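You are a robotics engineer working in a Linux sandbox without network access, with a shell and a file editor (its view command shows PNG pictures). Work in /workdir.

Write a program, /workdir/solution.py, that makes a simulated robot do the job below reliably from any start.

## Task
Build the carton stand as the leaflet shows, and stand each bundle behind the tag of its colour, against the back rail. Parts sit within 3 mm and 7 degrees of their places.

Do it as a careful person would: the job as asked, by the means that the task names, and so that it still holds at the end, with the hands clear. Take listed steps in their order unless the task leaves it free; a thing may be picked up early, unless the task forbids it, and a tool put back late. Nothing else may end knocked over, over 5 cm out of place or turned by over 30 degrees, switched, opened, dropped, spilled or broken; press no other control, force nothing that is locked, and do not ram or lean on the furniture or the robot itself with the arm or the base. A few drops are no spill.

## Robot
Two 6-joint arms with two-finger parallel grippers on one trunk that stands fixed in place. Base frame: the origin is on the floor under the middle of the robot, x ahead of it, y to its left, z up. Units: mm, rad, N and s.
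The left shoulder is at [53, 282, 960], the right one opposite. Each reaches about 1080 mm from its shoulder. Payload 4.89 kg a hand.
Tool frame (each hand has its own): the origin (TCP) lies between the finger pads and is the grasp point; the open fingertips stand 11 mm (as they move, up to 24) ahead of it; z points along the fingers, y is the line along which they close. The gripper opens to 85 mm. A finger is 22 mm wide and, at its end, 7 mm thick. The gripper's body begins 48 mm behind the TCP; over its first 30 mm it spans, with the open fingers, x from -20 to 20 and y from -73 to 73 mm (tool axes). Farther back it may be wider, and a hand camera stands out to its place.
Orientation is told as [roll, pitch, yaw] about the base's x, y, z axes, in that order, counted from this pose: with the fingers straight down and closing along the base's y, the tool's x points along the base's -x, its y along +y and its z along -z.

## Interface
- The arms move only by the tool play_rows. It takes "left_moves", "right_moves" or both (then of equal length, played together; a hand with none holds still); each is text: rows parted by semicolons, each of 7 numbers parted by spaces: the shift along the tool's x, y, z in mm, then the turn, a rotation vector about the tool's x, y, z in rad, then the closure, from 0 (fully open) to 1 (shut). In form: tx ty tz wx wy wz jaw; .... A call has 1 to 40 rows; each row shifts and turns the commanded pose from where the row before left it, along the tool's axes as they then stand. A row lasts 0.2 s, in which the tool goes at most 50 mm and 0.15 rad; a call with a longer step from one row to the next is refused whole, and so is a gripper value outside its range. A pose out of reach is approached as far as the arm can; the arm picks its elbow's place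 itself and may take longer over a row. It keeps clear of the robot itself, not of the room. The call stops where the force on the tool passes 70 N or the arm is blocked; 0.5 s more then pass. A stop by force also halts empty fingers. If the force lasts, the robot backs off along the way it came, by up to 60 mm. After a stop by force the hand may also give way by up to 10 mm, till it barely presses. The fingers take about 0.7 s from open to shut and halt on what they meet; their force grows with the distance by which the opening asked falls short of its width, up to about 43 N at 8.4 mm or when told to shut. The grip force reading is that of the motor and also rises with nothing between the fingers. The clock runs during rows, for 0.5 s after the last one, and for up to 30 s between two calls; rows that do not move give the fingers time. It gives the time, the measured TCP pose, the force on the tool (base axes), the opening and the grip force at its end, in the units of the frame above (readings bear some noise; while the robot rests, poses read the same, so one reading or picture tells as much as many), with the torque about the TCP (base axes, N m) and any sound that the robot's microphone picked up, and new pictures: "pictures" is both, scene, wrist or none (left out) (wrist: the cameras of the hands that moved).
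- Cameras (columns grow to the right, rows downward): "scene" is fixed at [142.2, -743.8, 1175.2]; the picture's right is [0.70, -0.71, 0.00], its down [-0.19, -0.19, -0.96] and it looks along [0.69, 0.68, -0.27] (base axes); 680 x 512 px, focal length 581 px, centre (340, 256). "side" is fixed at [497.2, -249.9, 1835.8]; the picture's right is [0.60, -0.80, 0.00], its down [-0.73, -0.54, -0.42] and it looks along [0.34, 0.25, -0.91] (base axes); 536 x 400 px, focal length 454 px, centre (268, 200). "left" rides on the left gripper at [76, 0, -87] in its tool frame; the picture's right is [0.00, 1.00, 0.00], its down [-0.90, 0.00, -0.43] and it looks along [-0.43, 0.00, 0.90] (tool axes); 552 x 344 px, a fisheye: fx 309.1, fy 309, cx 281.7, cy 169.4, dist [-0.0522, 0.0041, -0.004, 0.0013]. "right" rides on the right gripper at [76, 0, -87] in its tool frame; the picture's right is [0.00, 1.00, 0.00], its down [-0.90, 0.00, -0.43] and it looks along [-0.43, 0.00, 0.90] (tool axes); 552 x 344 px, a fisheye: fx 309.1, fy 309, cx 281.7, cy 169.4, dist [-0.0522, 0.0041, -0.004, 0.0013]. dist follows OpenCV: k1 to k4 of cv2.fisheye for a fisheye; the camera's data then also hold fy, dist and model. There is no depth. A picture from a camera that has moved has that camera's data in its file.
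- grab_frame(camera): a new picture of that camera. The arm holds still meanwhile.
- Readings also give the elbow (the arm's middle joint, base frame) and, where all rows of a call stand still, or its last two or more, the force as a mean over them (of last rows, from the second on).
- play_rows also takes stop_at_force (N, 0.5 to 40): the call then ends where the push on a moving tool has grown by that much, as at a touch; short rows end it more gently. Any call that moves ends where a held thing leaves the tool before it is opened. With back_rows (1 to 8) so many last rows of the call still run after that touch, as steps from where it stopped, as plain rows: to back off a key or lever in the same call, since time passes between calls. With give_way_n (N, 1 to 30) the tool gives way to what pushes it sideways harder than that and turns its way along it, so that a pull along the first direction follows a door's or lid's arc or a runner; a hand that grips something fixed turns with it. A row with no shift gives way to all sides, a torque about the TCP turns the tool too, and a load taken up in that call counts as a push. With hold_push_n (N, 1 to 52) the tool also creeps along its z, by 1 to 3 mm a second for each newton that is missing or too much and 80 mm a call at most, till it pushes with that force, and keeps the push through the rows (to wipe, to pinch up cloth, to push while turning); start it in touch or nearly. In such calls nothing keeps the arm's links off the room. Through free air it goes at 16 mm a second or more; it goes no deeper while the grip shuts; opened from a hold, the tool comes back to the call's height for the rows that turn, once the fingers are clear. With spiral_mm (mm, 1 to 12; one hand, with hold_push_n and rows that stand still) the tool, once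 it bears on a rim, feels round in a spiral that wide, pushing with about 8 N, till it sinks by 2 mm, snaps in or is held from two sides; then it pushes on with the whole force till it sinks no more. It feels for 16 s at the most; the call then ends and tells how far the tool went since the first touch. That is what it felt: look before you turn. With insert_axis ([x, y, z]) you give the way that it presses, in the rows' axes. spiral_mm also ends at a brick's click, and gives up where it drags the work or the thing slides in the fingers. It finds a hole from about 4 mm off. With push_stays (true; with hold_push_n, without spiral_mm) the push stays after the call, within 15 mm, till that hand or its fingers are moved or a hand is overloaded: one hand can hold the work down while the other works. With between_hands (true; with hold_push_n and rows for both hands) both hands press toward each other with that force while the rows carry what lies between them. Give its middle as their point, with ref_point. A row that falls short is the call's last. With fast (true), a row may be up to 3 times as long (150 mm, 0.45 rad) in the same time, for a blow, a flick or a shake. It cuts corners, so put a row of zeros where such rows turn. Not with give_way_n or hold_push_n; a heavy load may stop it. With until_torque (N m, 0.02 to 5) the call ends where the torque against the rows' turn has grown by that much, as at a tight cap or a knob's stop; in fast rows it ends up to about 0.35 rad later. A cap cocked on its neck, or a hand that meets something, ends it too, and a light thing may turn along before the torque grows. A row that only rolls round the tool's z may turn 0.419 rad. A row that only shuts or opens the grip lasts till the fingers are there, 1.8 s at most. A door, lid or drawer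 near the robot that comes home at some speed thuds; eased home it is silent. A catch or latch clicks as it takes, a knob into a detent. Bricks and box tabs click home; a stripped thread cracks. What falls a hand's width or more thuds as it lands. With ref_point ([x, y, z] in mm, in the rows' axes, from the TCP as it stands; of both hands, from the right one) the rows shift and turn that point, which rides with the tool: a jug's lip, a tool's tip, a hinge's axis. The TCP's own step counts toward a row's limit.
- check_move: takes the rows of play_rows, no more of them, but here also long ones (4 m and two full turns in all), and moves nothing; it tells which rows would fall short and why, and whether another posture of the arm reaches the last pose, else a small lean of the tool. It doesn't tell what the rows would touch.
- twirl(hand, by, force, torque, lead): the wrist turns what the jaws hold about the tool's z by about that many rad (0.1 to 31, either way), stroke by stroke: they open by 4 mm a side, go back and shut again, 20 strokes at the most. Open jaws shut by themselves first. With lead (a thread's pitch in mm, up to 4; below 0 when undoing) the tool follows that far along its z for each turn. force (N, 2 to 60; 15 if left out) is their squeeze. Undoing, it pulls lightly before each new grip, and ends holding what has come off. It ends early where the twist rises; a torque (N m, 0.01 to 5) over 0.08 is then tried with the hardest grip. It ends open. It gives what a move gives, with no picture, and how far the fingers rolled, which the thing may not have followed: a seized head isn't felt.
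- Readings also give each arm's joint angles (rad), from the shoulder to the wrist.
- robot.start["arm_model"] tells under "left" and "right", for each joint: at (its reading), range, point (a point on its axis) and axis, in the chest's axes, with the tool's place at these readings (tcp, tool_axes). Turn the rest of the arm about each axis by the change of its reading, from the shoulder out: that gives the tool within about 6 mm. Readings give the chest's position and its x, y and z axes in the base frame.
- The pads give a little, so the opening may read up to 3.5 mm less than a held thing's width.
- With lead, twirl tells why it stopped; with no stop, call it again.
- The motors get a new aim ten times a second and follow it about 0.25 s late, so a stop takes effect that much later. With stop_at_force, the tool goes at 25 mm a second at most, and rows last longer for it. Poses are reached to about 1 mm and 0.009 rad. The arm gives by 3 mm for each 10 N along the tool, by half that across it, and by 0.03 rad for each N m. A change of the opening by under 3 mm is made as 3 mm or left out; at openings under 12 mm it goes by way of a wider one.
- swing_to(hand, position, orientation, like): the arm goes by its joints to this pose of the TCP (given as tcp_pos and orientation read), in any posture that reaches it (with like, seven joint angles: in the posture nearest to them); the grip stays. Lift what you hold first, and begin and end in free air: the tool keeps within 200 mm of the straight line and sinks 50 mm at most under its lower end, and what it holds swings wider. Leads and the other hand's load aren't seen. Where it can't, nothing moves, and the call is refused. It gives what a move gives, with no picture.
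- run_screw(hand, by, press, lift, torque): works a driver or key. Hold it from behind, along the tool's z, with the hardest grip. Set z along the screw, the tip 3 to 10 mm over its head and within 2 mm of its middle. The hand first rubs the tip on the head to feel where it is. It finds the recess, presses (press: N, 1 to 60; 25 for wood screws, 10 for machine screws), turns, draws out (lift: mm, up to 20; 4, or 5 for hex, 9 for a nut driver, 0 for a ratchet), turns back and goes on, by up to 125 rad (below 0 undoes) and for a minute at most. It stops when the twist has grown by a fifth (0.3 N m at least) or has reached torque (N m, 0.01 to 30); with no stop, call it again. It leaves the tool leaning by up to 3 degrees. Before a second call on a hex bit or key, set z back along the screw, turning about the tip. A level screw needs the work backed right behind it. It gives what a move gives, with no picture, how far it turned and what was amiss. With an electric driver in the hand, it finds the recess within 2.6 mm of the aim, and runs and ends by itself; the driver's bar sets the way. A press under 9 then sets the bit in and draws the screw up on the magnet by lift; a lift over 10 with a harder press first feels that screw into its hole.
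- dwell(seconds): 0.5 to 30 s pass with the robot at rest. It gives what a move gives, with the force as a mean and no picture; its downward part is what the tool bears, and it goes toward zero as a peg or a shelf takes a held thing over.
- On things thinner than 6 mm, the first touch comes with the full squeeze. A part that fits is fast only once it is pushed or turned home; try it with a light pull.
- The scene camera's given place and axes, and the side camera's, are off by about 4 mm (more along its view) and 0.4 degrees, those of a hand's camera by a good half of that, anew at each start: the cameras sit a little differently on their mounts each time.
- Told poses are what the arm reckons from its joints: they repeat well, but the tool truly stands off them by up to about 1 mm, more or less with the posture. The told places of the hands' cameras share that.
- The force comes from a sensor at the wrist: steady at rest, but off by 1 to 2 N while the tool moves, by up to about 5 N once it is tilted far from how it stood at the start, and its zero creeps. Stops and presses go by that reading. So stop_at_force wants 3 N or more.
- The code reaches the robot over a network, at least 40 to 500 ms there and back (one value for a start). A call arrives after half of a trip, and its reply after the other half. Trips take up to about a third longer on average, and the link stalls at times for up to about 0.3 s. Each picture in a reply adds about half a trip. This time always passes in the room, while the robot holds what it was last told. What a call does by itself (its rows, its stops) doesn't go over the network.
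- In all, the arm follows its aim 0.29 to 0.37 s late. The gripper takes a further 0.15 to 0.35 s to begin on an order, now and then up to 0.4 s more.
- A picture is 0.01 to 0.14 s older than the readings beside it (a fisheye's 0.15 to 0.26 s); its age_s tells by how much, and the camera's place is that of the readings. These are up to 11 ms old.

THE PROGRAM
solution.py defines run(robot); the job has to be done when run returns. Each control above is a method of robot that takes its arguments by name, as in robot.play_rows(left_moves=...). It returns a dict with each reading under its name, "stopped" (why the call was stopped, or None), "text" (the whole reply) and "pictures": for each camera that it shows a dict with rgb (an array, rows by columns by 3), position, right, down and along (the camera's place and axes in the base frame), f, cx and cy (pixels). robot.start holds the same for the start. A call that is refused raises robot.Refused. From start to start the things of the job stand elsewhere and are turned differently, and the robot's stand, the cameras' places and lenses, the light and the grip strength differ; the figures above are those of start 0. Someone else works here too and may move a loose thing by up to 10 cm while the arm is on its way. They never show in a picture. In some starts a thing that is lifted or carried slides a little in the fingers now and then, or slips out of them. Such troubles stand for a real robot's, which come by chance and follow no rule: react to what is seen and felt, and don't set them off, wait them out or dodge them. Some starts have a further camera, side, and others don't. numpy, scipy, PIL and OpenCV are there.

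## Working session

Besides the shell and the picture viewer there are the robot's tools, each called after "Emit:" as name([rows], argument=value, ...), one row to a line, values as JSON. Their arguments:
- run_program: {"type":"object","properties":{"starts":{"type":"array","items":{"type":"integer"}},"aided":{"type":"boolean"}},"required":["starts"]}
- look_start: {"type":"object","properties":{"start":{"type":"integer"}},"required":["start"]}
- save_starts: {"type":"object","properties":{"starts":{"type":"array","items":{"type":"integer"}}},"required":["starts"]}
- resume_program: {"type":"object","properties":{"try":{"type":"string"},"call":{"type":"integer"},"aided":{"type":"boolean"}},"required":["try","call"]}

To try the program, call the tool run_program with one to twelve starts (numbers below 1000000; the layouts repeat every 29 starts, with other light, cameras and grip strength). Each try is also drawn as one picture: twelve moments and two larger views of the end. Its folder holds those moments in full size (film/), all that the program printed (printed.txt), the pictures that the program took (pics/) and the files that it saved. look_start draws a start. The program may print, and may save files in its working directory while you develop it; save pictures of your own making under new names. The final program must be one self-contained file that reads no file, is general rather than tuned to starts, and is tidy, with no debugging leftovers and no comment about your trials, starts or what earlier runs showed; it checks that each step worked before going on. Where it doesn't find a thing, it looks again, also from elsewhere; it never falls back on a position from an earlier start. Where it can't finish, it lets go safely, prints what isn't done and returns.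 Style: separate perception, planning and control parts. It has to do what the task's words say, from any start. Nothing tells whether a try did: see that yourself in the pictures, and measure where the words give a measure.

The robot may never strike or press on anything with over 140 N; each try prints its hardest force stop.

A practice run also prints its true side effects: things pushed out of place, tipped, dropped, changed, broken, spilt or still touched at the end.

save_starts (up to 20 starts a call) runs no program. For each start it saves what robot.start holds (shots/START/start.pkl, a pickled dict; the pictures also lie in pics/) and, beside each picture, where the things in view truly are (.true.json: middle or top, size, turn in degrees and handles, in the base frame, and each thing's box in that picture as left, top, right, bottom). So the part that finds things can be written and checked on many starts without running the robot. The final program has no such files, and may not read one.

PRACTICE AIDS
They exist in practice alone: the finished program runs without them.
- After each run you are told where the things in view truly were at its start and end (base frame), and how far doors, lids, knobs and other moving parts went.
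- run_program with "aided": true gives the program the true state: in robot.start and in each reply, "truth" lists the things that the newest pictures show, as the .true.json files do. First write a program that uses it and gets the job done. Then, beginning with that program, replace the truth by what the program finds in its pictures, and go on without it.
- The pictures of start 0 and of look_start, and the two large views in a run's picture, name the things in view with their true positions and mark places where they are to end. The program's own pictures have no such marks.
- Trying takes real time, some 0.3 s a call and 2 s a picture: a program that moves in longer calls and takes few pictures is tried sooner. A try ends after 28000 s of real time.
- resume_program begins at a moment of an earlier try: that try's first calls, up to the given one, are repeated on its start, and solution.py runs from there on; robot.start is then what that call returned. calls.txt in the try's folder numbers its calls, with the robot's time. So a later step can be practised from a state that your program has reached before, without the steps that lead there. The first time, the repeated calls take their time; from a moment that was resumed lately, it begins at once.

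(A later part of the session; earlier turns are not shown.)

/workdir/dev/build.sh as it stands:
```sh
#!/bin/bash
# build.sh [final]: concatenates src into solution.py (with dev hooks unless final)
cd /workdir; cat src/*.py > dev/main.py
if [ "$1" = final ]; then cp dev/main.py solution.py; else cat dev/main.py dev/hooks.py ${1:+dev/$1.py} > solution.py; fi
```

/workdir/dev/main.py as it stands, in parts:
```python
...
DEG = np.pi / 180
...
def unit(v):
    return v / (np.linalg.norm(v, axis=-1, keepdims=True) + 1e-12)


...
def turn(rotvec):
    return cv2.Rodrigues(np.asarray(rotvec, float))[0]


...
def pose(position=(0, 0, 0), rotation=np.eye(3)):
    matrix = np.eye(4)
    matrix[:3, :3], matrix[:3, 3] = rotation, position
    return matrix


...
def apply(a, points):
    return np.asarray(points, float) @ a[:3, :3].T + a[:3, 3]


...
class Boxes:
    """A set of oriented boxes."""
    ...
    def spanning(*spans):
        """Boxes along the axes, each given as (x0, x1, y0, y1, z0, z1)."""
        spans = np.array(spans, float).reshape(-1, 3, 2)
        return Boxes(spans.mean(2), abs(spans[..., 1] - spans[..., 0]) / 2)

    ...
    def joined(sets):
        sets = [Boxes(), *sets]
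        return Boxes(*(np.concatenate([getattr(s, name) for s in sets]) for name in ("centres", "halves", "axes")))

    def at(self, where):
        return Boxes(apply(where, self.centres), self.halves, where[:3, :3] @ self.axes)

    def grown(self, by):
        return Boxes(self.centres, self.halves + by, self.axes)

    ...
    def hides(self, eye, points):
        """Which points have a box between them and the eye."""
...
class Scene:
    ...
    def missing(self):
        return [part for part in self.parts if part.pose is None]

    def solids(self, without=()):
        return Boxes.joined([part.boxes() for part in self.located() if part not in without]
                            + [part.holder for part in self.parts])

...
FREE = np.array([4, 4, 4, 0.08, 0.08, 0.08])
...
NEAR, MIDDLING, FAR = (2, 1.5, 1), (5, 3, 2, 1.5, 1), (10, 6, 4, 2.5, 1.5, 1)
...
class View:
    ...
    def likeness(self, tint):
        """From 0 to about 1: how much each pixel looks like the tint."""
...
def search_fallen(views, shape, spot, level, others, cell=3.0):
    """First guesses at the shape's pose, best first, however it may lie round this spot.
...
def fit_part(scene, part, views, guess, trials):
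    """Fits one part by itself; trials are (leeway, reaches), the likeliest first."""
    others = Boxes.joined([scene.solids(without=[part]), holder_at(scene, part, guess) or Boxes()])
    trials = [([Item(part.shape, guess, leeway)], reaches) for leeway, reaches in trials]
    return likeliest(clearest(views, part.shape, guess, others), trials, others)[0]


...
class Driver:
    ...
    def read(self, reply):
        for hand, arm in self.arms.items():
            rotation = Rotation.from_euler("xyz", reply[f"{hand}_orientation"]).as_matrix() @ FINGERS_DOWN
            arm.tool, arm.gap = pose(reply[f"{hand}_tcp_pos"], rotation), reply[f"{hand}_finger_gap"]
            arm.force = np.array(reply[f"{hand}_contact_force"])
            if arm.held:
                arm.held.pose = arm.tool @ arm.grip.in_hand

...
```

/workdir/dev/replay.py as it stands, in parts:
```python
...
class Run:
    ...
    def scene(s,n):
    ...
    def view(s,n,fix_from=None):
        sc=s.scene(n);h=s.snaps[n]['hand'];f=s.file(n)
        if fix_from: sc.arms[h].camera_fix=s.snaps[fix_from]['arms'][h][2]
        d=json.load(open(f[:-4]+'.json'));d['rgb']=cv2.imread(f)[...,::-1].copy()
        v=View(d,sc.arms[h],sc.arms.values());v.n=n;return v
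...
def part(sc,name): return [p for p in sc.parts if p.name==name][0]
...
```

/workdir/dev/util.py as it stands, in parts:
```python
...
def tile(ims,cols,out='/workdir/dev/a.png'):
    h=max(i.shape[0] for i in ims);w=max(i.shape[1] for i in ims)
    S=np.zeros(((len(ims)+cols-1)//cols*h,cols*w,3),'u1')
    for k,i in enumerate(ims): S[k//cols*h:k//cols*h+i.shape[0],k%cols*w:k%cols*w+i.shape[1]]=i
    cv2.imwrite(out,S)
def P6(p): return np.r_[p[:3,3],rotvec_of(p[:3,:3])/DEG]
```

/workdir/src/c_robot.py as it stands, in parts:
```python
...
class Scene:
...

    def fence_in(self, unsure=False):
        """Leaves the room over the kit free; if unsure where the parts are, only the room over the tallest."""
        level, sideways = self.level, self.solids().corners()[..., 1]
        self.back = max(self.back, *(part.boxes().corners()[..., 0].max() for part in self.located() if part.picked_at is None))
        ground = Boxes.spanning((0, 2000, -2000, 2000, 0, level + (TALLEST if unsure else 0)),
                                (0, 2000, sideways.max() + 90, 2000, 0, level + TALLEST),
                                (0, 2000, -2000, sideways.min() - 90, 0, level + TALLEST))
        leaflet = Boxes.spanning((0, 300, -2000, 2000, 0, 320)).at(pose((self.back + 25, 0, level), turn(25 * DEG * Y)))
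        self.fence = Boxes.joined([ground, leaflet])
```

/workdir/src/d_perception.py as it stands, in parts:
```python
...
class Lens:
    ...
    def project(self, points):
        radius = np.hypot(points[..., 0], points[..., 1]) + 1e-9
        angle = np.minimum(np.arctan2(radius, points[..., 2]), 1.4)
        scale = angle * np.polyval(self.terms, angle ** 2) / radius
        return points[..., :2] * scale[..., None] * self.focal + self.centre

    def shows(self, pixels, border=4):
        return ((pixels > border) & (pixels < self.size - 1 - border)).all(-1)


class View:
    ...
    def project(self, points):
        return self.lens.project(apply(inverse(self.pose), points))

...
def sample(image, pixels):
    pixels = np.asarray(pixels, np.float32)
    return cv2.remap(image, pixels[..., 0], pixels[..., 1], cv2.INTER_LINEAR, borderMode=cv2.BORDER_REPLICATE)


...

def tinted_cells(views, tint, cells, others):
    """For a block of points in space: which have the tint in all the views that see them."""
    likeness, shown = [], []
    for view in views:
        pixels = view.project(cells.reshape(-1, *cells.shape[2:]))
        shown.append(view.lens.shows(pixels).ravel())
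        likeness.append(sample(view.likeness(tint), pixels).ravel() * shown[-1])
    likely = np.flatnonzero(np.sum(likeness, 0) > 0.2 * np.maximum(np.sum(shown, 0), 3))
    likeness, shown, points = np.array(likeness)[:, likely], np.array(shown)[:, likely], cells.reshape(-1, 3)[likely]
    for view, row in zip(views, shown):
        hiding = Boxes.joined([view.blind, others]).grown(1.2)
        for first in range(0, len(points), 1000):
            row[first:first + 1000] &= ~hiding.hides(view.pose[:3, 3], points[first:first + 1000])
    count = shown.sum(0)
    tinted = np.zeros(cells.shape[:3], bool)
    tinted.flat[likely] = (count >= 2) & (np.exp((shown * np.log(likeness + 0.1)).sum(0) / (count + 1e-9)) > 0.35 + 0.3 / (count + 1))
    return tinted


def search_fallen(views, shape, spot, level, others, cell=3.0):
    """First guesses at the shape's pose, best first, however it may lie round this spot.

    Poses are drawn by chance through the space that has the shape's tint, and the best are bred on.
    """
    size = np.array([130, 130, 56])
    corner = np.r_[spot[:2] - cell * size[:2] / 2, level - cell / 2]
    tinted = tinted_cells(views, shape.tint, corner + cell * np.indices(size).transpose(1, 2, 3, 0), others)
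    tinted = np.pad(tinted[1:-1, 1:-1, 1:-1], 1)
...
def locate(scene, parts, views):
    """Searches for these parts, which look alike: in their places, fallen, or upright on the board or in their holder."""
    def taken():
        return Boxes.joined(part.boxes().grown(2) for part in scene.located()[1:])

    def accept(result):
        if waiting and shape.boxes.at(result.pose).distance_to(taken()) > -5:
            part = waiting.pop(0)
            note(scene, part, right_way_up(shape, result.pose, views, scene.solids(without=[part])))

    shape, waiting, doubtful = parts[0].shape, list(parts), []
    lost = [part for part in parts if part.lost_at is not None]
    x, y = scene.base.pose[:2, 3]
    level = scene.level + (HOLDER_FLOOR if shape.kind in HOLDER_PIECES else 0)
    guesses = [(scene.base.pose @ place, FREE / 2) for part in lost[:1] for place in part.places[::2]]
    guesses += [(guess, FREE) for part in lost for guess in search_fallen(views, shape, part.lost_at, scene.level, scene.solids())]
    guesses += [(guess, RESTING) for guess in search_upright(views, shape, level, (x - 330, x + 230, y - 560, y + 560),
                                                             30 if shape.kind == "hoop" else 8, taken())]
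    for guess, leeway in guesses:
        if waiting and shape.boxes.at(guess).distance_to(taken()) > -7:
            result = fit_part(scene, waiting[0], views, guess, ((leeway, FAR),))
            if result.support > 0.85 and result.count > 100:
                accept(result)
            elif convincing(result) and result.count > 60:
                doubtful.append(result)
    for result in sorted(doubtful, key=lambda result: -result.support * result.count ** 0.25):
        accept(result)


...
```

View /workdir/dev/a.png

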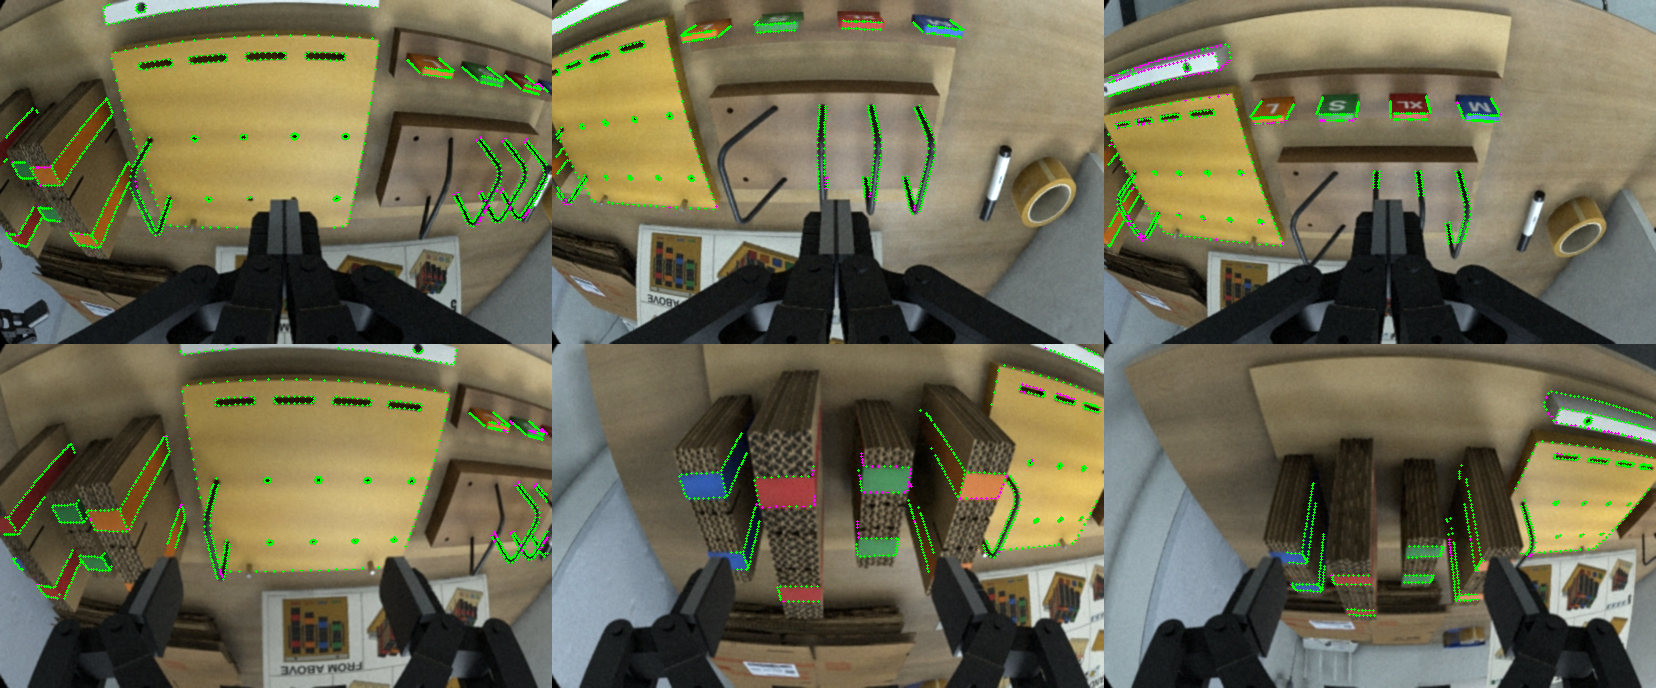

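```bash
cd /workdir/dev && cat > dbg2.py <<'E'
from replay import *
r=Run(sys.argv[1]);ns=[n for n in sorted(r.snaps) if n>=int(sys.argv[2])][:int(sys.argv[3])]
sc=r.scene(ns[-1]);views=[r.view(n) for n in ns];p=sc.missing()[0]
spot=np.array(sys.argv[4:7],float) if len(sys.argv)>4 else p.lost_at
_t=main.tinted_cells;K={}
def tc(v,t,c,o):
    K['t']=_t(v,t,c,o);return K['t']
main.tinted_cells=tc
t=time.time();gs=search_fallen(views,p.shape,spot,sc.level,sc.solids());print(time.time()-t,K['t'].sum())
for g in gs:
    x=fit_part(sc,p,views,g,((FREE,FAR),));print(P6(g),apply(g,p.shape.middle),'->',P6(x.pose),'%.2f'%x.support,x.count)
T=K['t'];ims=[cv2.resize((np.clip(T.sum(a)*60,0,255)).astype('u1'),None,fx=4,fy=4,interpolation=0) for a in (2,0,1)]
ims=[cv2.cvtColor(i if k==0 else i.T[::-1].copy(),cv2.COLOR_GRAY2BGR) for k,i in enumerate(ims)]
ims+=[cv2.cvtColor((v.likeness(p.shape.tint)*255).astype('u1'),cv2.COLOR_GRAY2BGR) for v in views[:3]];tile(ims,3)
E
OMP_NUM_THREADS=1 python dbg2.py 011_start3 84 6 820 150 850
```

```text
5.734436511993408 30817
[938.51 128.93 823.84  59.41 -24.77 -34.18] [912.94 100.27 843.17] -> [938.65 128.59 822.92  58.77 -23.69 -36.21] 0.21 218
[ 798.09  278.52  863.18 -101.84 -100.75   42.31] [767.86 278.17 832.6 ] -> [ 802.31  283.39  857.8  -105.6   -96.74   45.23] 0.26 286
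[773.09 197.51 819.96 -45.22  90.65  97.31] [773.77 240.37 823.35] -> [776.06 198.56 819.85 -47.97  95.24  96.27] 0.29 326
[ 980.65  129.37  855.32  127.61 -120.58   -8.53] [975.45 129.93 812.64] -> [ 975.22  127.49  858.32  130.38 -122.98   -4.28] 0.35 304
[969.62 170.95 849.69 127.88 120.78   1.08] [972.11 169.08 806.81] -> [969.62 172.43 847.16 124.65 118.49   6.62] 0.36 315
[869.55 238.29 842.05  75.7  -10.04 -55.46] [843.18 206.79 854.75] -> [871.63 236.48 844.32  77.04 -11.28 -56.23] 0.14 203
[1025.84  151.92  837.47  -55.92 -133.06   25.84] [999.07 148.31 804.01] -> [1027.82  155.12  835.55  -61.17 -127.13   30.72] 0.37 297
[1016.03  138.93  844.67  -52.4  -142.21    9.75] [995.25 141.06 807.08] -> [1016.69  137.08  843.9   -58.18 -137.31    8.96] 0.33 290
```

View /workdir/dev/a.png

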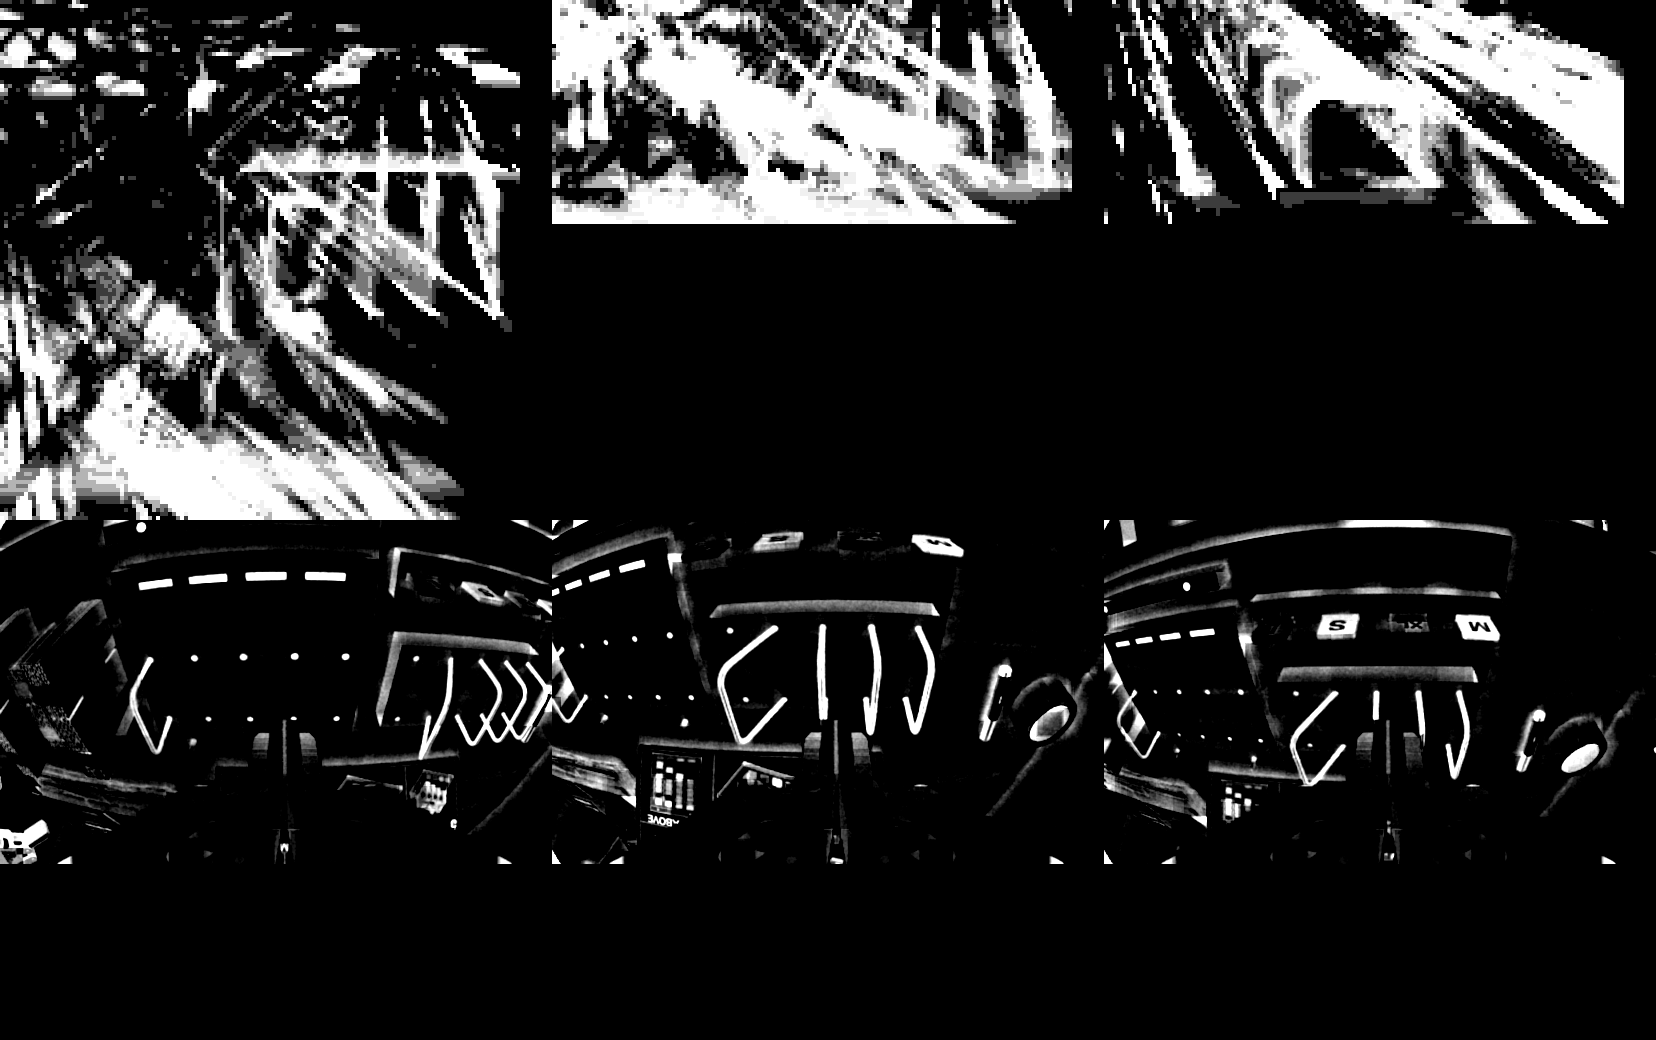

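```bash
cd /workdir && python - <<'E'
p='src/d_perception.py';s=open(p).read()
a,b=s.index('def tinted_cells('),s.index('def search_fallen(')
s=s[:a]+'''def tinted_cells(views, tint, cells, others):
    """For a block of points in space: which have the tint in the views that see them, from well apart."""
    likeness, shown = [], []
    for view in views:
        pixels = view.project(cells.reshape(-1, *cells.shape[2:]))
        shown.append(view.lens.shows(pixels).ravel())
        likeness.append(sample(view.likeness(tint), pixels).ravel() * shown[-1])
    likely = np.flatnonzero(np.sum(likeness, 0) > 0.2 * np.maximum(np.sum(shown, 0), 4))
    likeness, shown, points = np.array(likeness)[:, likely], np.array(shown)[:, likely], cells.reshape(-1, 3)[likely]
    for view, row in zip(views, shown):
        hiding = Boxes.joined([view.blind, others]).grown(1.2)
        for first in range(0, len(points), 1000):
            row[first:first + 1000] &= ~hiding.hides(view.pose[:3, 3], points[first:first + 1000])
    votes, count = shown & (likeness > 0.3), shown.sum(0)
    sights = sum(row[:, None] * unit(points - view.pose[:3, 3]) for view, row in zip(views, votes))
    parallax = votes.sum(0) - np.linalg.norm(sights, axis=1)
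    mean = np.exp((shown * np.log(likeness + 0.1)).sum(0) / (count + 1e-9))
    tinted = np.zeros(cells.shape[:3], bool)
    tinted.flat[likely] = (votes.sum(0) >= 3) & (parallax > 0.08) & (mean > 0.35 + 0.3 / (count + 1))
    return tinted


'''+s[b:]
open(p,'w').write(s)
E
dev/build.sh; cd dev; OMP_NUM_THREADS=1 python dbg2.py 011_start3 84 6 820 150 850;  OMP_NUM_THREADS=1 python dbg2.py 011_start3 84 12 820 150 850
```

```text
5.556940078735352 9681
[818.24 194.26 781.7   26.07  -2.14   1.25] [816.9  175.35 820.3 ] -> [818.51 195.03 783.11  27.29  -0.07   0.29] 0.84 412
[815.51 193.13 784.05  25.88   4.91  -0.3 ] [819.02 174.38 822.59] -> [818.49 195.03 783.13  27.3   -0.02   0.3 ] 0.84 412
[918.55 106.96 812.78  87.7  111.84  73.89] [949.81 125.86 790.09] -> [921.09 105.1  814.68  89.3  112.81  72.27] 0.50 216
[926.7  115.31 808.96  93.38  98.06  49.25] [961.11 117.07 783.23] -> [929.03 114.34 808.27  95.31  97.09  48.08] 0.41 251
[923.87 147.48 804.16  93.29  90.06  47.82] [960.07 145.06 781.08] -> [925.94 155.15 807.23  95.    91.21  42.06] 0.50 238
[922.04 -78.11 874.31 -72.49 -20.88  55.34] [891.53 -50.89 887.62] -> [923.86 -76.53 872.13 -71.85 -22.05  59.27] 0.28 185
[ 921.63  -84.44  896.17    9.52 -102.06  -83.44] [893.75 -51.7  895.94] -> [ 922.17  -82.66  896.17   13.93 -101.82  -84.1 ] 0.24 209
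[ 782.48  275.03  852.13 -110.51 -109.66   10.76] [766.2  283.4  813.22] -> [ 786.58  276.88  849.63 -106.43 -115.83   16.03] 0.25 171
8.018975019454956 18079
[816.46 197.69 783.63  30.52   0.77  -0.36] [816.94 175.85 820.67] -> [818.16 195.18 783.24  27.18  -0.17   0.26] 0.94 442
[ 826.13  195.18  785.79   20.66   42.39 -173.09] [816.69 175.52 822.85] -> [ 818.19  195.16  783.27    0.35   42.21 -174.73] 0.94 442
[ 999.02   76.72  854.21 -123.13  -90.14   37.47] [973.99  78.52 819.29] -> [ 999.71   78.61  856.44 -127.55  -89.82   38.09] 0.30 340
[1005.82  181.14  840.92  127.28 -114.64  -19.9 ] [994.77 183.53 799.44] -> [1004.35  181.46  840.89  128.82 -116.36  -15.57] 0.31 371
[979.99  33.43 829.36   0.86 -62.58 119.68] [966.32   3.09 856.59] -> [975.9   30.27 831.94   1.21 -60.82 121.67] 0.31 253
[986.09   4.56 818.69 -26.12 -55.39 -25.91] [957.2   28.44 839.76] -> [984.27   5.1  822.24 -25.11 -55.31 -24.3 ] 0.28 300
[966.8   41.96 818.97 -99.74 -59.95 -76.75] [984.57  79.9  809.26] -> [ 965.46   43.95  818.49 -100.41  -61.27  -79.44] 0.24 412
[ 941.3    46.57  824.59 -105.24  -51.58 -107.58] [973.53  74.96 822.46] -> [ 941.07   45.42  824.46 -102.79  -51.03 -105.88] 0.21 370
```

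View /workdir/dev/a.png

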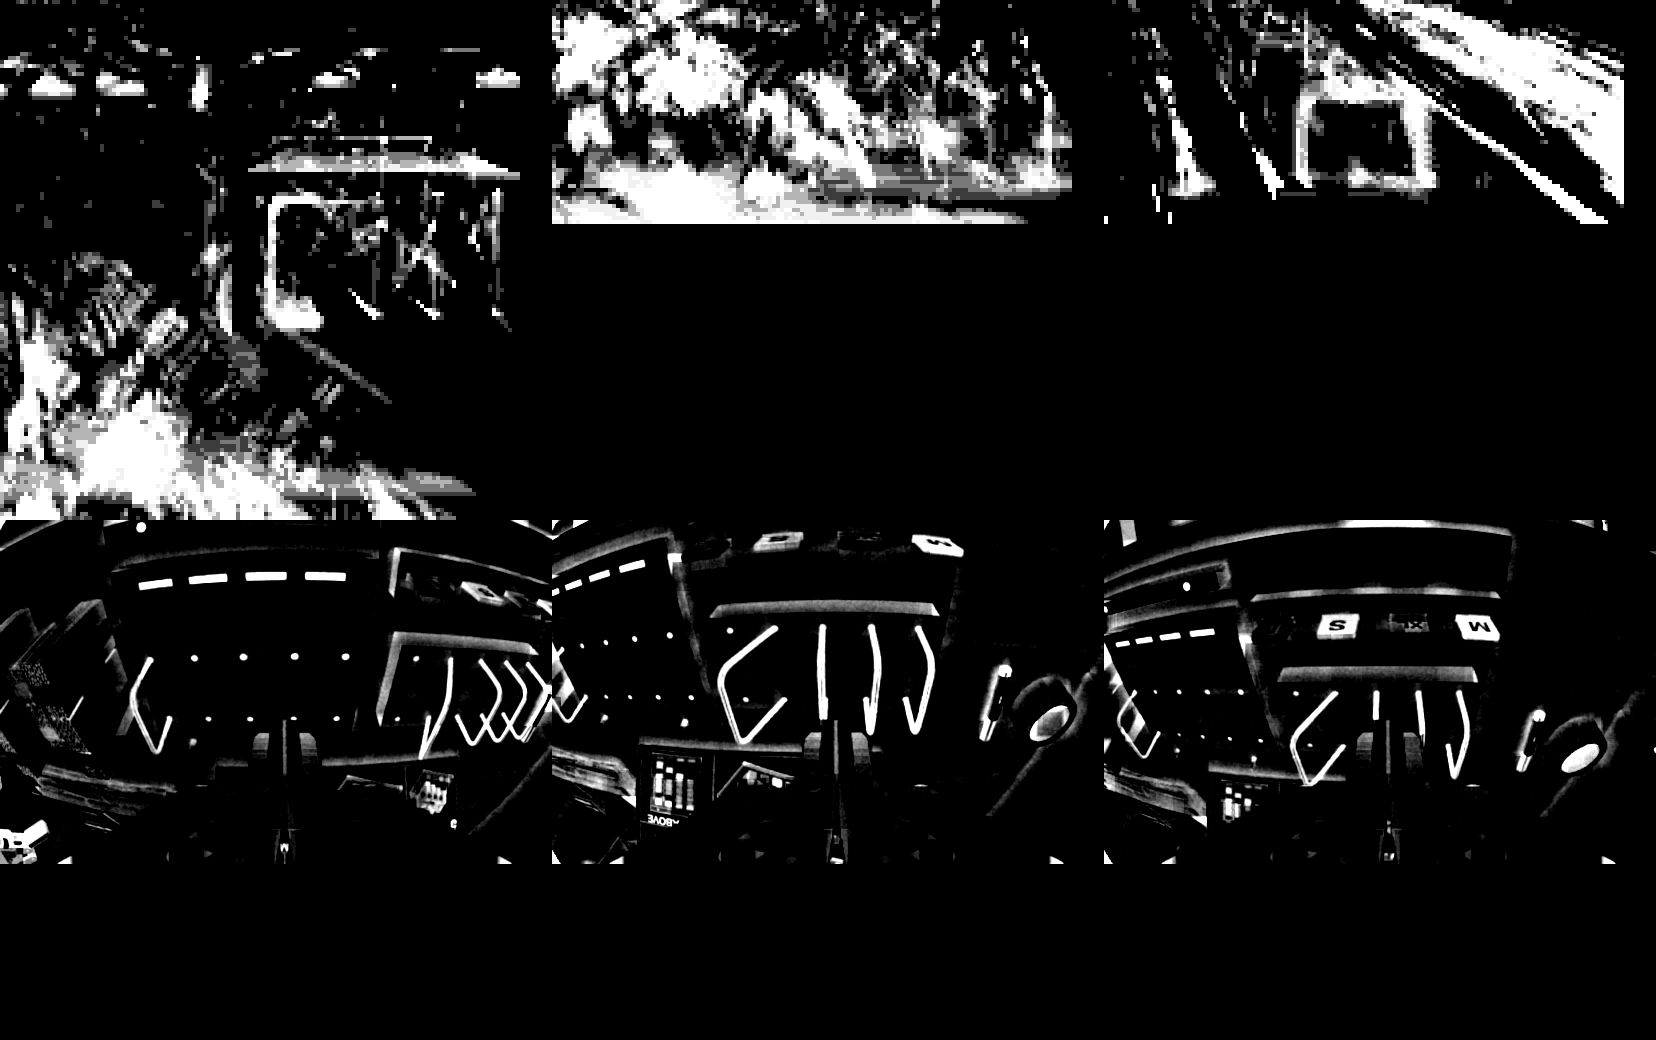

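```bash
cd /workdir && python - <<'E'
p='src/c_robot.py';s=open(p).read()
s=s.replace('''        leaflet = Boxes.spanning((0, 300, -2000, 2000, 0, 320)).at(pose((self.back + 25, 0, level), turn(25 * DEG * Y)))
        self.fence = Boxes.joined([ground, leaflet])
''','''        self.fence = Boxes.joined([ground, self.behind(25)])
''')
s=s.replace('''    def fence_in(''','''    def behind(self, distance):
        """The room that begins this far behind the kit and leans back as the leaflet does."""
        return Boxes.spanning((0, 300, -2000, 2000, 0, 320)).at(pose((self.back + distance, 0, self.level), turn(25 * DEG * Y)))

    def fence_in(''')
open(p,'w').write(s)
p='src/d_perception.py';s=open(p).read()
s=s.replace('''    guesses += [(guess, FREE) for part in lost for guess in search_fallen(views, shape, part.lost_at, scene.level, scene.solids())]
''','''    screens = Boxes.joined([scene.solids(), scene.behind(45)])
    guesses += [(guess, FREE) for part in lost for guess in search_fallen(views, shape, part.lost_at, scene.level, screens)]
''')
open(p,'w').write(s)
E
dev/build.sh; mkdir -p old/src_013 && cp src/* old/src_013/
```

```text
(no output)
```

Emit:
run_program(starts=[3,4,6,7])

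```text
start 3: the program ran to its end; ended at 74 s after 35 calls; force stops 0; side effects: none; picture: runs/013_start3/film.png
truly, at the start (base frame, mm): stand base middle [801.0, -32.0, 778.0], turned -89.0 degrees; wire hoop middle [817.0, 329.0, 805.0], turned -89.0 degrees; wire hoop middle [817.0, 284.0, 805.0], turned -89.0 degrees; wire hoop middle [818.0, 239.0, 805.0], turned -89.0 degrees; wire hoop middle [818.0, 194.0, 805.0], turned -89.0 degrees; wire hoop middle [819.0, 149.0, 805.0], turned -89.0 degrees; back rail middle [636.0, -33.0, 772.0], turned -89.0 degrees; green size tag middle [688.0, 204.0, 787.0], turned -89.0 degrees; green-banded bundle middle [793.0, -273.0, 808.0], turned -89.0 degrees; blue size tag middle [687.0, 332.0, 787.0], turned -89.0 degrees; blue-banded bundle middle [794.0, -405.0, 813.0], turned -89.0 degrees; orange size tag middle [689.0, 140.0, 787.0], turned -89.0 degrees; orange-banded bundle middle [792.0, -207.0, 819.0], turned -89.0 degrees; red size tag middle [688.0, 268.0, 787.0], turned -89.0 degrees; red-banded bundle middle [793.0, -339.0, 826.0], turned -89.0 degrees; tag holder middle [688.0, 236.0, 767.0], turned -89.0 degrees
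truly, at the end (base frame, mm): stand base middle [801.0, -32.0, 778.0], turned -89.0 degrees; wire hoop middle [817.0, 329.0, 805.0], turned -89.0 degrees; wire hoop middle [817.0, 284.0, 805.0], turned -89.0 degrees; wire hoop middle [818.0, 239.0, 805.0], turned -89.0 degrees; wire hoop middle [818.0, 194.0, 805.0], turned -89.0 degrees; wire hoop middle [819.0, 149.0, 805.0], turned -89.0 degrees; back rail middle [636.0, -33.0, 772.0], turned -89.0 degrees; green size tag middle [688.0, 204.0, 787.0], turned -89.0 degrees; green-banded bundle middle [793.0, -273.0, 808.0], turned -89.0 degrees; blue size tag middle [687.0, 332.0, 787.0], turned -89.0 degrees; blue-banded bundle middle [794.0, -405.0, 813.0], turned -89.0 degrees; orange size tag middle [689.0, 140.0, 787.0], turned -89.0 degrees; orange-banded bundle middle [792.0, -207.0, 819.0], turned -89.0 degrees; red size tag middle [688.0, 268.0, 787.0], turned -89.0 degrees; red-banded bundle middle [793.0, -339.0, 826.0], turned -89.0 degrees; tag holder middle [688.0, 236.0, 767.0], turned -89.0 degrees
Traceback (most recent call last):
  File "solution.py", line 2044, in run
    try: _run(robot)
         ~~~~^^^^^^^
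  File "solution.py", line 1962, in run
    done = job.build()
  File "solution.py", line 1933, in build
    self.survey()
    ~~~~~~~~~~~^^
  File "solution.py", line 2015, in g
    if after: after(self,r,*a,**k)
              ~~~~~^^^^^^^^^^^^^^^
  File "solution.py", line 2027, in _dump
    for p in self.scene.parts: _log('PART',p.name,_P6(p.pose),'seat' if p.seat is not None else '','OK' if p.in_place() else '')
                                                                                                           ~~~~~~~~~~^^
  File "solution.py", line 323, in in_place
    anchor = pose(ENTRY_DEPTH[self.kind] / 2 * Z)
                  ~~~~~~~~~~~^^^^^^^^^^^
KeyError: 'base'
[ 35] END cpu 9 clock 74

start 4: the program ran to its end; ended at 85 s after 36 calls; force stops 0; side effects: none; picture: runs/013_start4/film.png
truly, at the start (base frame, mm): stand base middle [893.0, -82.0, 778.0], turned -89.0 degrees; wire hoop middle [906.0, 279.0, 805.0], turned -89.0 degrees; wire hoop middle [906.0, 234.0, 805.0], turned -89.0 degrees; wire hoop middle [907.0, 189.0, 805.0], turned -89.0 degrees; wire hoop middle [908.0, 144.0, 805.0], turned -89.0 degrees; wire hoop middle [909.0, 99.0, 805.0], turned -89.0 degrees; back rail middle [728.0, -85.0, 772.0], turned -89.0 degrees; green size tag middle [778.0, 153.0, 787.0], turned -89.0 degrees; green-banded bundle middle [888.0, -323.0, 808.0], turned -89.0 degrees; blue size tag middle [775.0, 281.0, 787.0], turned -89.0 degrees; blue-banded bundle middle [891.0, -455.0, 813.0], turned -89.0 degrees; orange size tag middle [780.0, 89.0, 787.0], turned -89.0 degrees; orange-banded bundle middle [887.0, -257.0, 819.0], turned -89.0 degrees; red size tag middle [777.0, 217.0, 787.0], turned -89.0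 degrees; red-banded bundle middle [890.0, -389.0, 826.0], turned -89.0 degrees; tag holder middle [778.0, 185.0, 767.0], turned -89.0 degrees
truly, at the end (base frame, mm): stand base middle [893.0, -82.0, 778.0], turned -89.0 degrees; wire hoop middle [906.0, 279.0, 805.0], turned -89.0 degrees; wire hoop middle [906.0, 234.0, 805.0], turned -89.0 degrees; wire hoop middle [907.0, 189.0, 805.0], turned -89.0 degrees; wire hoop middle [908.0, 144.0, 805.0], turned -89.0 degrees; wire hoop middle [909.0, 99.0, 805.0], turned -89.0 degrees; back rail middle [728.0, -85.0, 772.0], turned -89.0 degrees; green size tag middle [778.0, 153.0, 787.0], turned -89.0 degrees; green-banded bundle middle [888.0, -323.0, 808.0], turned -89.0 degrees; blue size tag middle [775.0, 281.0, 787.0], turned -89.0 degrees; blue-banded bundle middle [891.0, -455.0, 813.0], turned -89.0 degrees; orange size tag middle [780.0, 89.0, 787.0], turned -89.0 degrees; orange-banded bundle middle [887.0, -257.0, 819.0], turned -89.0 degrees; red size tag middle [777.0, 217.0, 787.0], turned -89.0 degrees; red-banded bundle middle [890.0, -389.0, 826.0], turned -89.0 degrees; tag holder middle [778.0, 185.0, 767.0], turned -89.0 degrees
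Traceback (most recent call last):
  File "solution.py", line 2044, in run
    try: _run(robot)
         ~~~~^^^^^^^
  File "solution.py", line 1962, in run
    done = job.build()
  File "solution.py", line 1933, in build
    self.survey()
    ~~~~~~~~~~~^^
  File "solution.py", line 2015, in g
    if after: after(self,r,*a,**k)
              ~~~~~^^^^^^^^^^^^^^^
  File "solution.py", line 2027, in _dump
    for p in self.scene.parts: _log('PART',p.name,_P6(p.pose),'seat' if p.seat is not None else '','OK' if p.in_place() else '')
                                                                                                           ~~~~~~~~~~^^
  File "solution.py", line 323, in in_place
    anchor = pose(ENTRY_DEPTH[self.kind] / 2 * Z)
                  ~~~~~~~~~~~^^^^^^^^^^^
KeyError: 'base'
[ 36] END cpu 8 clock 85

start 6: the program ran to its end; ended at 99 s after 36 calls; force stops 0; side effects: none; picture: runs/013_start6/film.png
truly, at the start (base frame, mm): stand base middle [785.0, -70.0, 778.0], turned -90.0 degrees; wire hoop middle [805.0, 290.0, 805.0], turned -90.0 degrees; wire hoop middle [805.0, 245.0, 805.0], turned -90.0 degrees; wire hoop middle [805.0, 200.0, 805.0], turned -90.0 degrees; wire hoop middle [805.0, 155.0, 805.0], turned -90.0 degrees; wire hoop middle [805.0, 110.0, 805.0], turned -90.0 degrees; back rail middle [620.0, -70.0, 772.0], turned -90.0 degrees; green size tag middle [675.0, 167.0, 787.0], turned -90.0 degrees; green-banded bundle middle [775.0, -311.0, 808.0], turned -90.0 degrees; blue size tag middle [675.0, 295.0, 787.0], turned -90.0 degrees; blue-banded bundle middle [775.0, -443.0, 813.0], turned -90.0 degrees; orange size tag middle [675.0, 103.0, 787.0], turned -90.0 degrees; orange-banded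 bundle middle [775.0, -245.0, 819.0], turned -90.0 degrees; red size tag middle [675.0, 231.0, 787.0], turned -90.0 degrees; red-banded bundle middle [775.0, -377.0, 826.0], turned -90.0 degrees; tag holder middle [675.0, 199.0, 767.0], turned -90.0 degrees
truly, at the end (base frame, mm): stand base middle [785.0, -70.0, 778.0], turned -90.0 degrees; wire hoop middle [805.0, 290.0, 805.0], turned -90.0 degrees; wire hoop middle [805.0, 245.0, 805.0], turned -90.0 degrees; wire hoop middle [805.0, 200.0, 805.0], turned -90.0 degrees; wire hoop middle [805.0, 155.0, 805.0], turned -90.0 degrees; wire hoop middle [805.0, 110.0, 805.0], turned -90.0 degrees; back rail middle [620.0, -70.0, 772.0], turned -90.0 degrees; green size tag middle [675.0, 167.0, 787.0], turned -90.0 degrees; green-banded bundle middle [775.0, -311.0, 808.0], turned -90.0 degrees; blue size tag middle [675.0, 295.0, 787.0], turned -90.0 degrees; blue-banded bundle middle [775.0, -443.0, 813.0], turned -90.0 degrees; orange size tag middle [675.0, 103.0, 787.0], turned -90.0 degrees; orange-banded bundle middle [775.0, -245.0, 819.0], turned -90.0 degrees; red size tag middle [675.0, 231.0, 787.0], turned -90.0 degrees; red-banded bundle middle [775.0, -377.0, 826.0], turned -90.0 degrees; tag holder middle [675.0, 199.0, 767.0], turned -90.0 degrees
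Traceback (most recent call last):
  File "solution.py", line 2044, in run
    try: _run(robot)
         ~~~~^^^^^^^
  File "solution.py", line 1962, in run
    done = job.build()
  File "solution.py", line 1933, in build
    self.survey()
    ~~~~~~~~~~~^^
  File "solution.py", line 2015, in g
    if after: after(self,r,*a,**k)
              ~~~~~^^^^^^^^^^^^^^^
  File "solution.py", line 2027, in _dump
    for p in self.scene.parts: _log('PART',p.name,_P6(p.pose),'seat' if p.seat is not None else '','OK' if p.in_place() else '')
                                                                                                           ~~~~~~~~~~^^
  File "solution.py", line 323, in in_place
    anchor = pose(ENTRY_DEPTH[self.kind] / 2 * Z)
                  ~~~~~~~~~~~^^^^^^^^^^^
KeyError: 'base'
[ 36] END cpu 9 clock 98

start 7: the program ran to its end; ended at 85 s after 35 calls; force stops 0; side effects: none; picture: runs/013_start7/film.png
truly, at the start (base frame, mm): stand base middle [804.0, 26.0, 778.0], turned -88.0 degrees; wire hoop middle [812.0, 386.0, 805.0], turned -88.0 degrees; wire hoop middle [814.0, 341.0, 805.0], turned -88.0 degrees; wire hoop middle [815.0, 296.0, 805.0], turned -88.0 degrees; wire hoop middle [816.0, 251.0, 805.0], turned -88.0 degrees; wire hoop middle [818.0, 206.0, 805.0], turned -88.0 degrees; back rail middle [639.0, 20.0, 772.0], turned -88.0 degrees; green size tag middle [686.0, 259.0, 787.0], turned -88.0 degrees; green-banded bundle middle [802.0, -216.0, 808.0], turned -88.0 degrees; blue size tag middle [682.0, 387.0, 787.0], turned -88.0 degrees; blue-banded bundle middle [806.0, -347.0, 813.0], turned -88.0 degrees; orange size tag middle [688.0, 195.0, 787.0], turned -88.0 degrees; orange-banded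 bundle middle [800.0, -150.0, 819.0], turned -88.0 degrees; red size tag middle [684.0, 323.0, 787.0], turned -88.0 degrees; red-banded bundle middle [804.0, -281.0, 826.0], turned -88.0 degrees; tag holder middle [685.0, 291.0, 767.0], turned -88.0 degrees
truly, at the end (base frame, mm): stand base middle [804.0, 26.0, 778.0], turned -88.0 degrees; wire hoop middle [812.0, 386.0, 805.0], turned -88.0 degrees; wire hoop middle [814.0, 341.0, 805.0], turned -88.0 degrees; wire hoop middle [815.0, 296.0, 805.0], turned -88.0 degrees; wire hoop middle [816.0, 251.0, 805.0], turned -88.0 degrees; wire hoop middle [818.0, 206.0, 805.0], turned -88.0 degrees; back rail middle [639.0, 20.0, 772.0], turned -88.0 degrees; green size tag middle [686.0, 259.0, 787.0], turned -88.0 degrees; green-banded bundle middle [802.0, -216.0, 808.0], turned -88.0 degrees; blue size tag middle [682.0, 387.0, 787.0], turned -88.0 degrees; blue-banded bundle middle [806.0, -347.0, 813.0], turned -88.0 degrees; orange size tag middle [688.0, 195.0, 787.0], turned -88.0 degrees; orange-banded bundle middle [800.0, -150.0, 819.0], turned -88.0 degrees; red size tag middle [684.0, 323.0, 787.0], turned -88.0 degrees; red-banded bundle middle [804.0, -281.0, 826.0], turned -88.0 degrees; tag holder middle [685.0, 291.0, 767.0], turned -88.0 degrees
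Traceback (most recent call last):
  File "solution.py", line 2044, in run
    try: _run(robot)
         ~~~~^^^^^^^
  File "solution.py", line 1962, in run
    done = job.build()
  File "solution.py", line 1933, in build
    self.survey()
    ~~~~~~~~~~~^^
  File "solution.py", line 2015, in g
    if after: after(self,r,*a,**k)
              ~~~~~^^^^^^^^^^^^^^^
  File "solution.py", line 2027, in _dump
    for p in self.scene.parts: _log('PART',p.name,_P6(p.pose),'seat' if p.seat is not None else '','OK' if p.in_place() else '')
                                                                                                           ~~~~~~~~~~^^
  File "solution.py", line 323, in in_place
    anchor = pose(ENTRY_DEPTH[self.kind] / 2 * Z)
                  ~~~~~~~~~~~^^^^^^^^^^^
KeyError: 'base'
[ 35] END cpu 8 clock 84
```

```bash
cd /workdir && sed -i "s/'OK' if p.in_place() else '')/'OK' if p.seat is not None and p.in_place() else '')/" dev/hooks.py && dev/build.sh; ls runs/013_start3; wc -l dev/main.py; tail -3 runs/013_start3/calls.txt | cut -c1-200
```

```text
calls.txt
film
film.png
log.txt
pics
printed.txt
snaps.pkl
solution.py
1968 dev/main.py
33 71.3 s grab_frame
34 73.6 s play_rows
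35 73.6 s grab_frame
```

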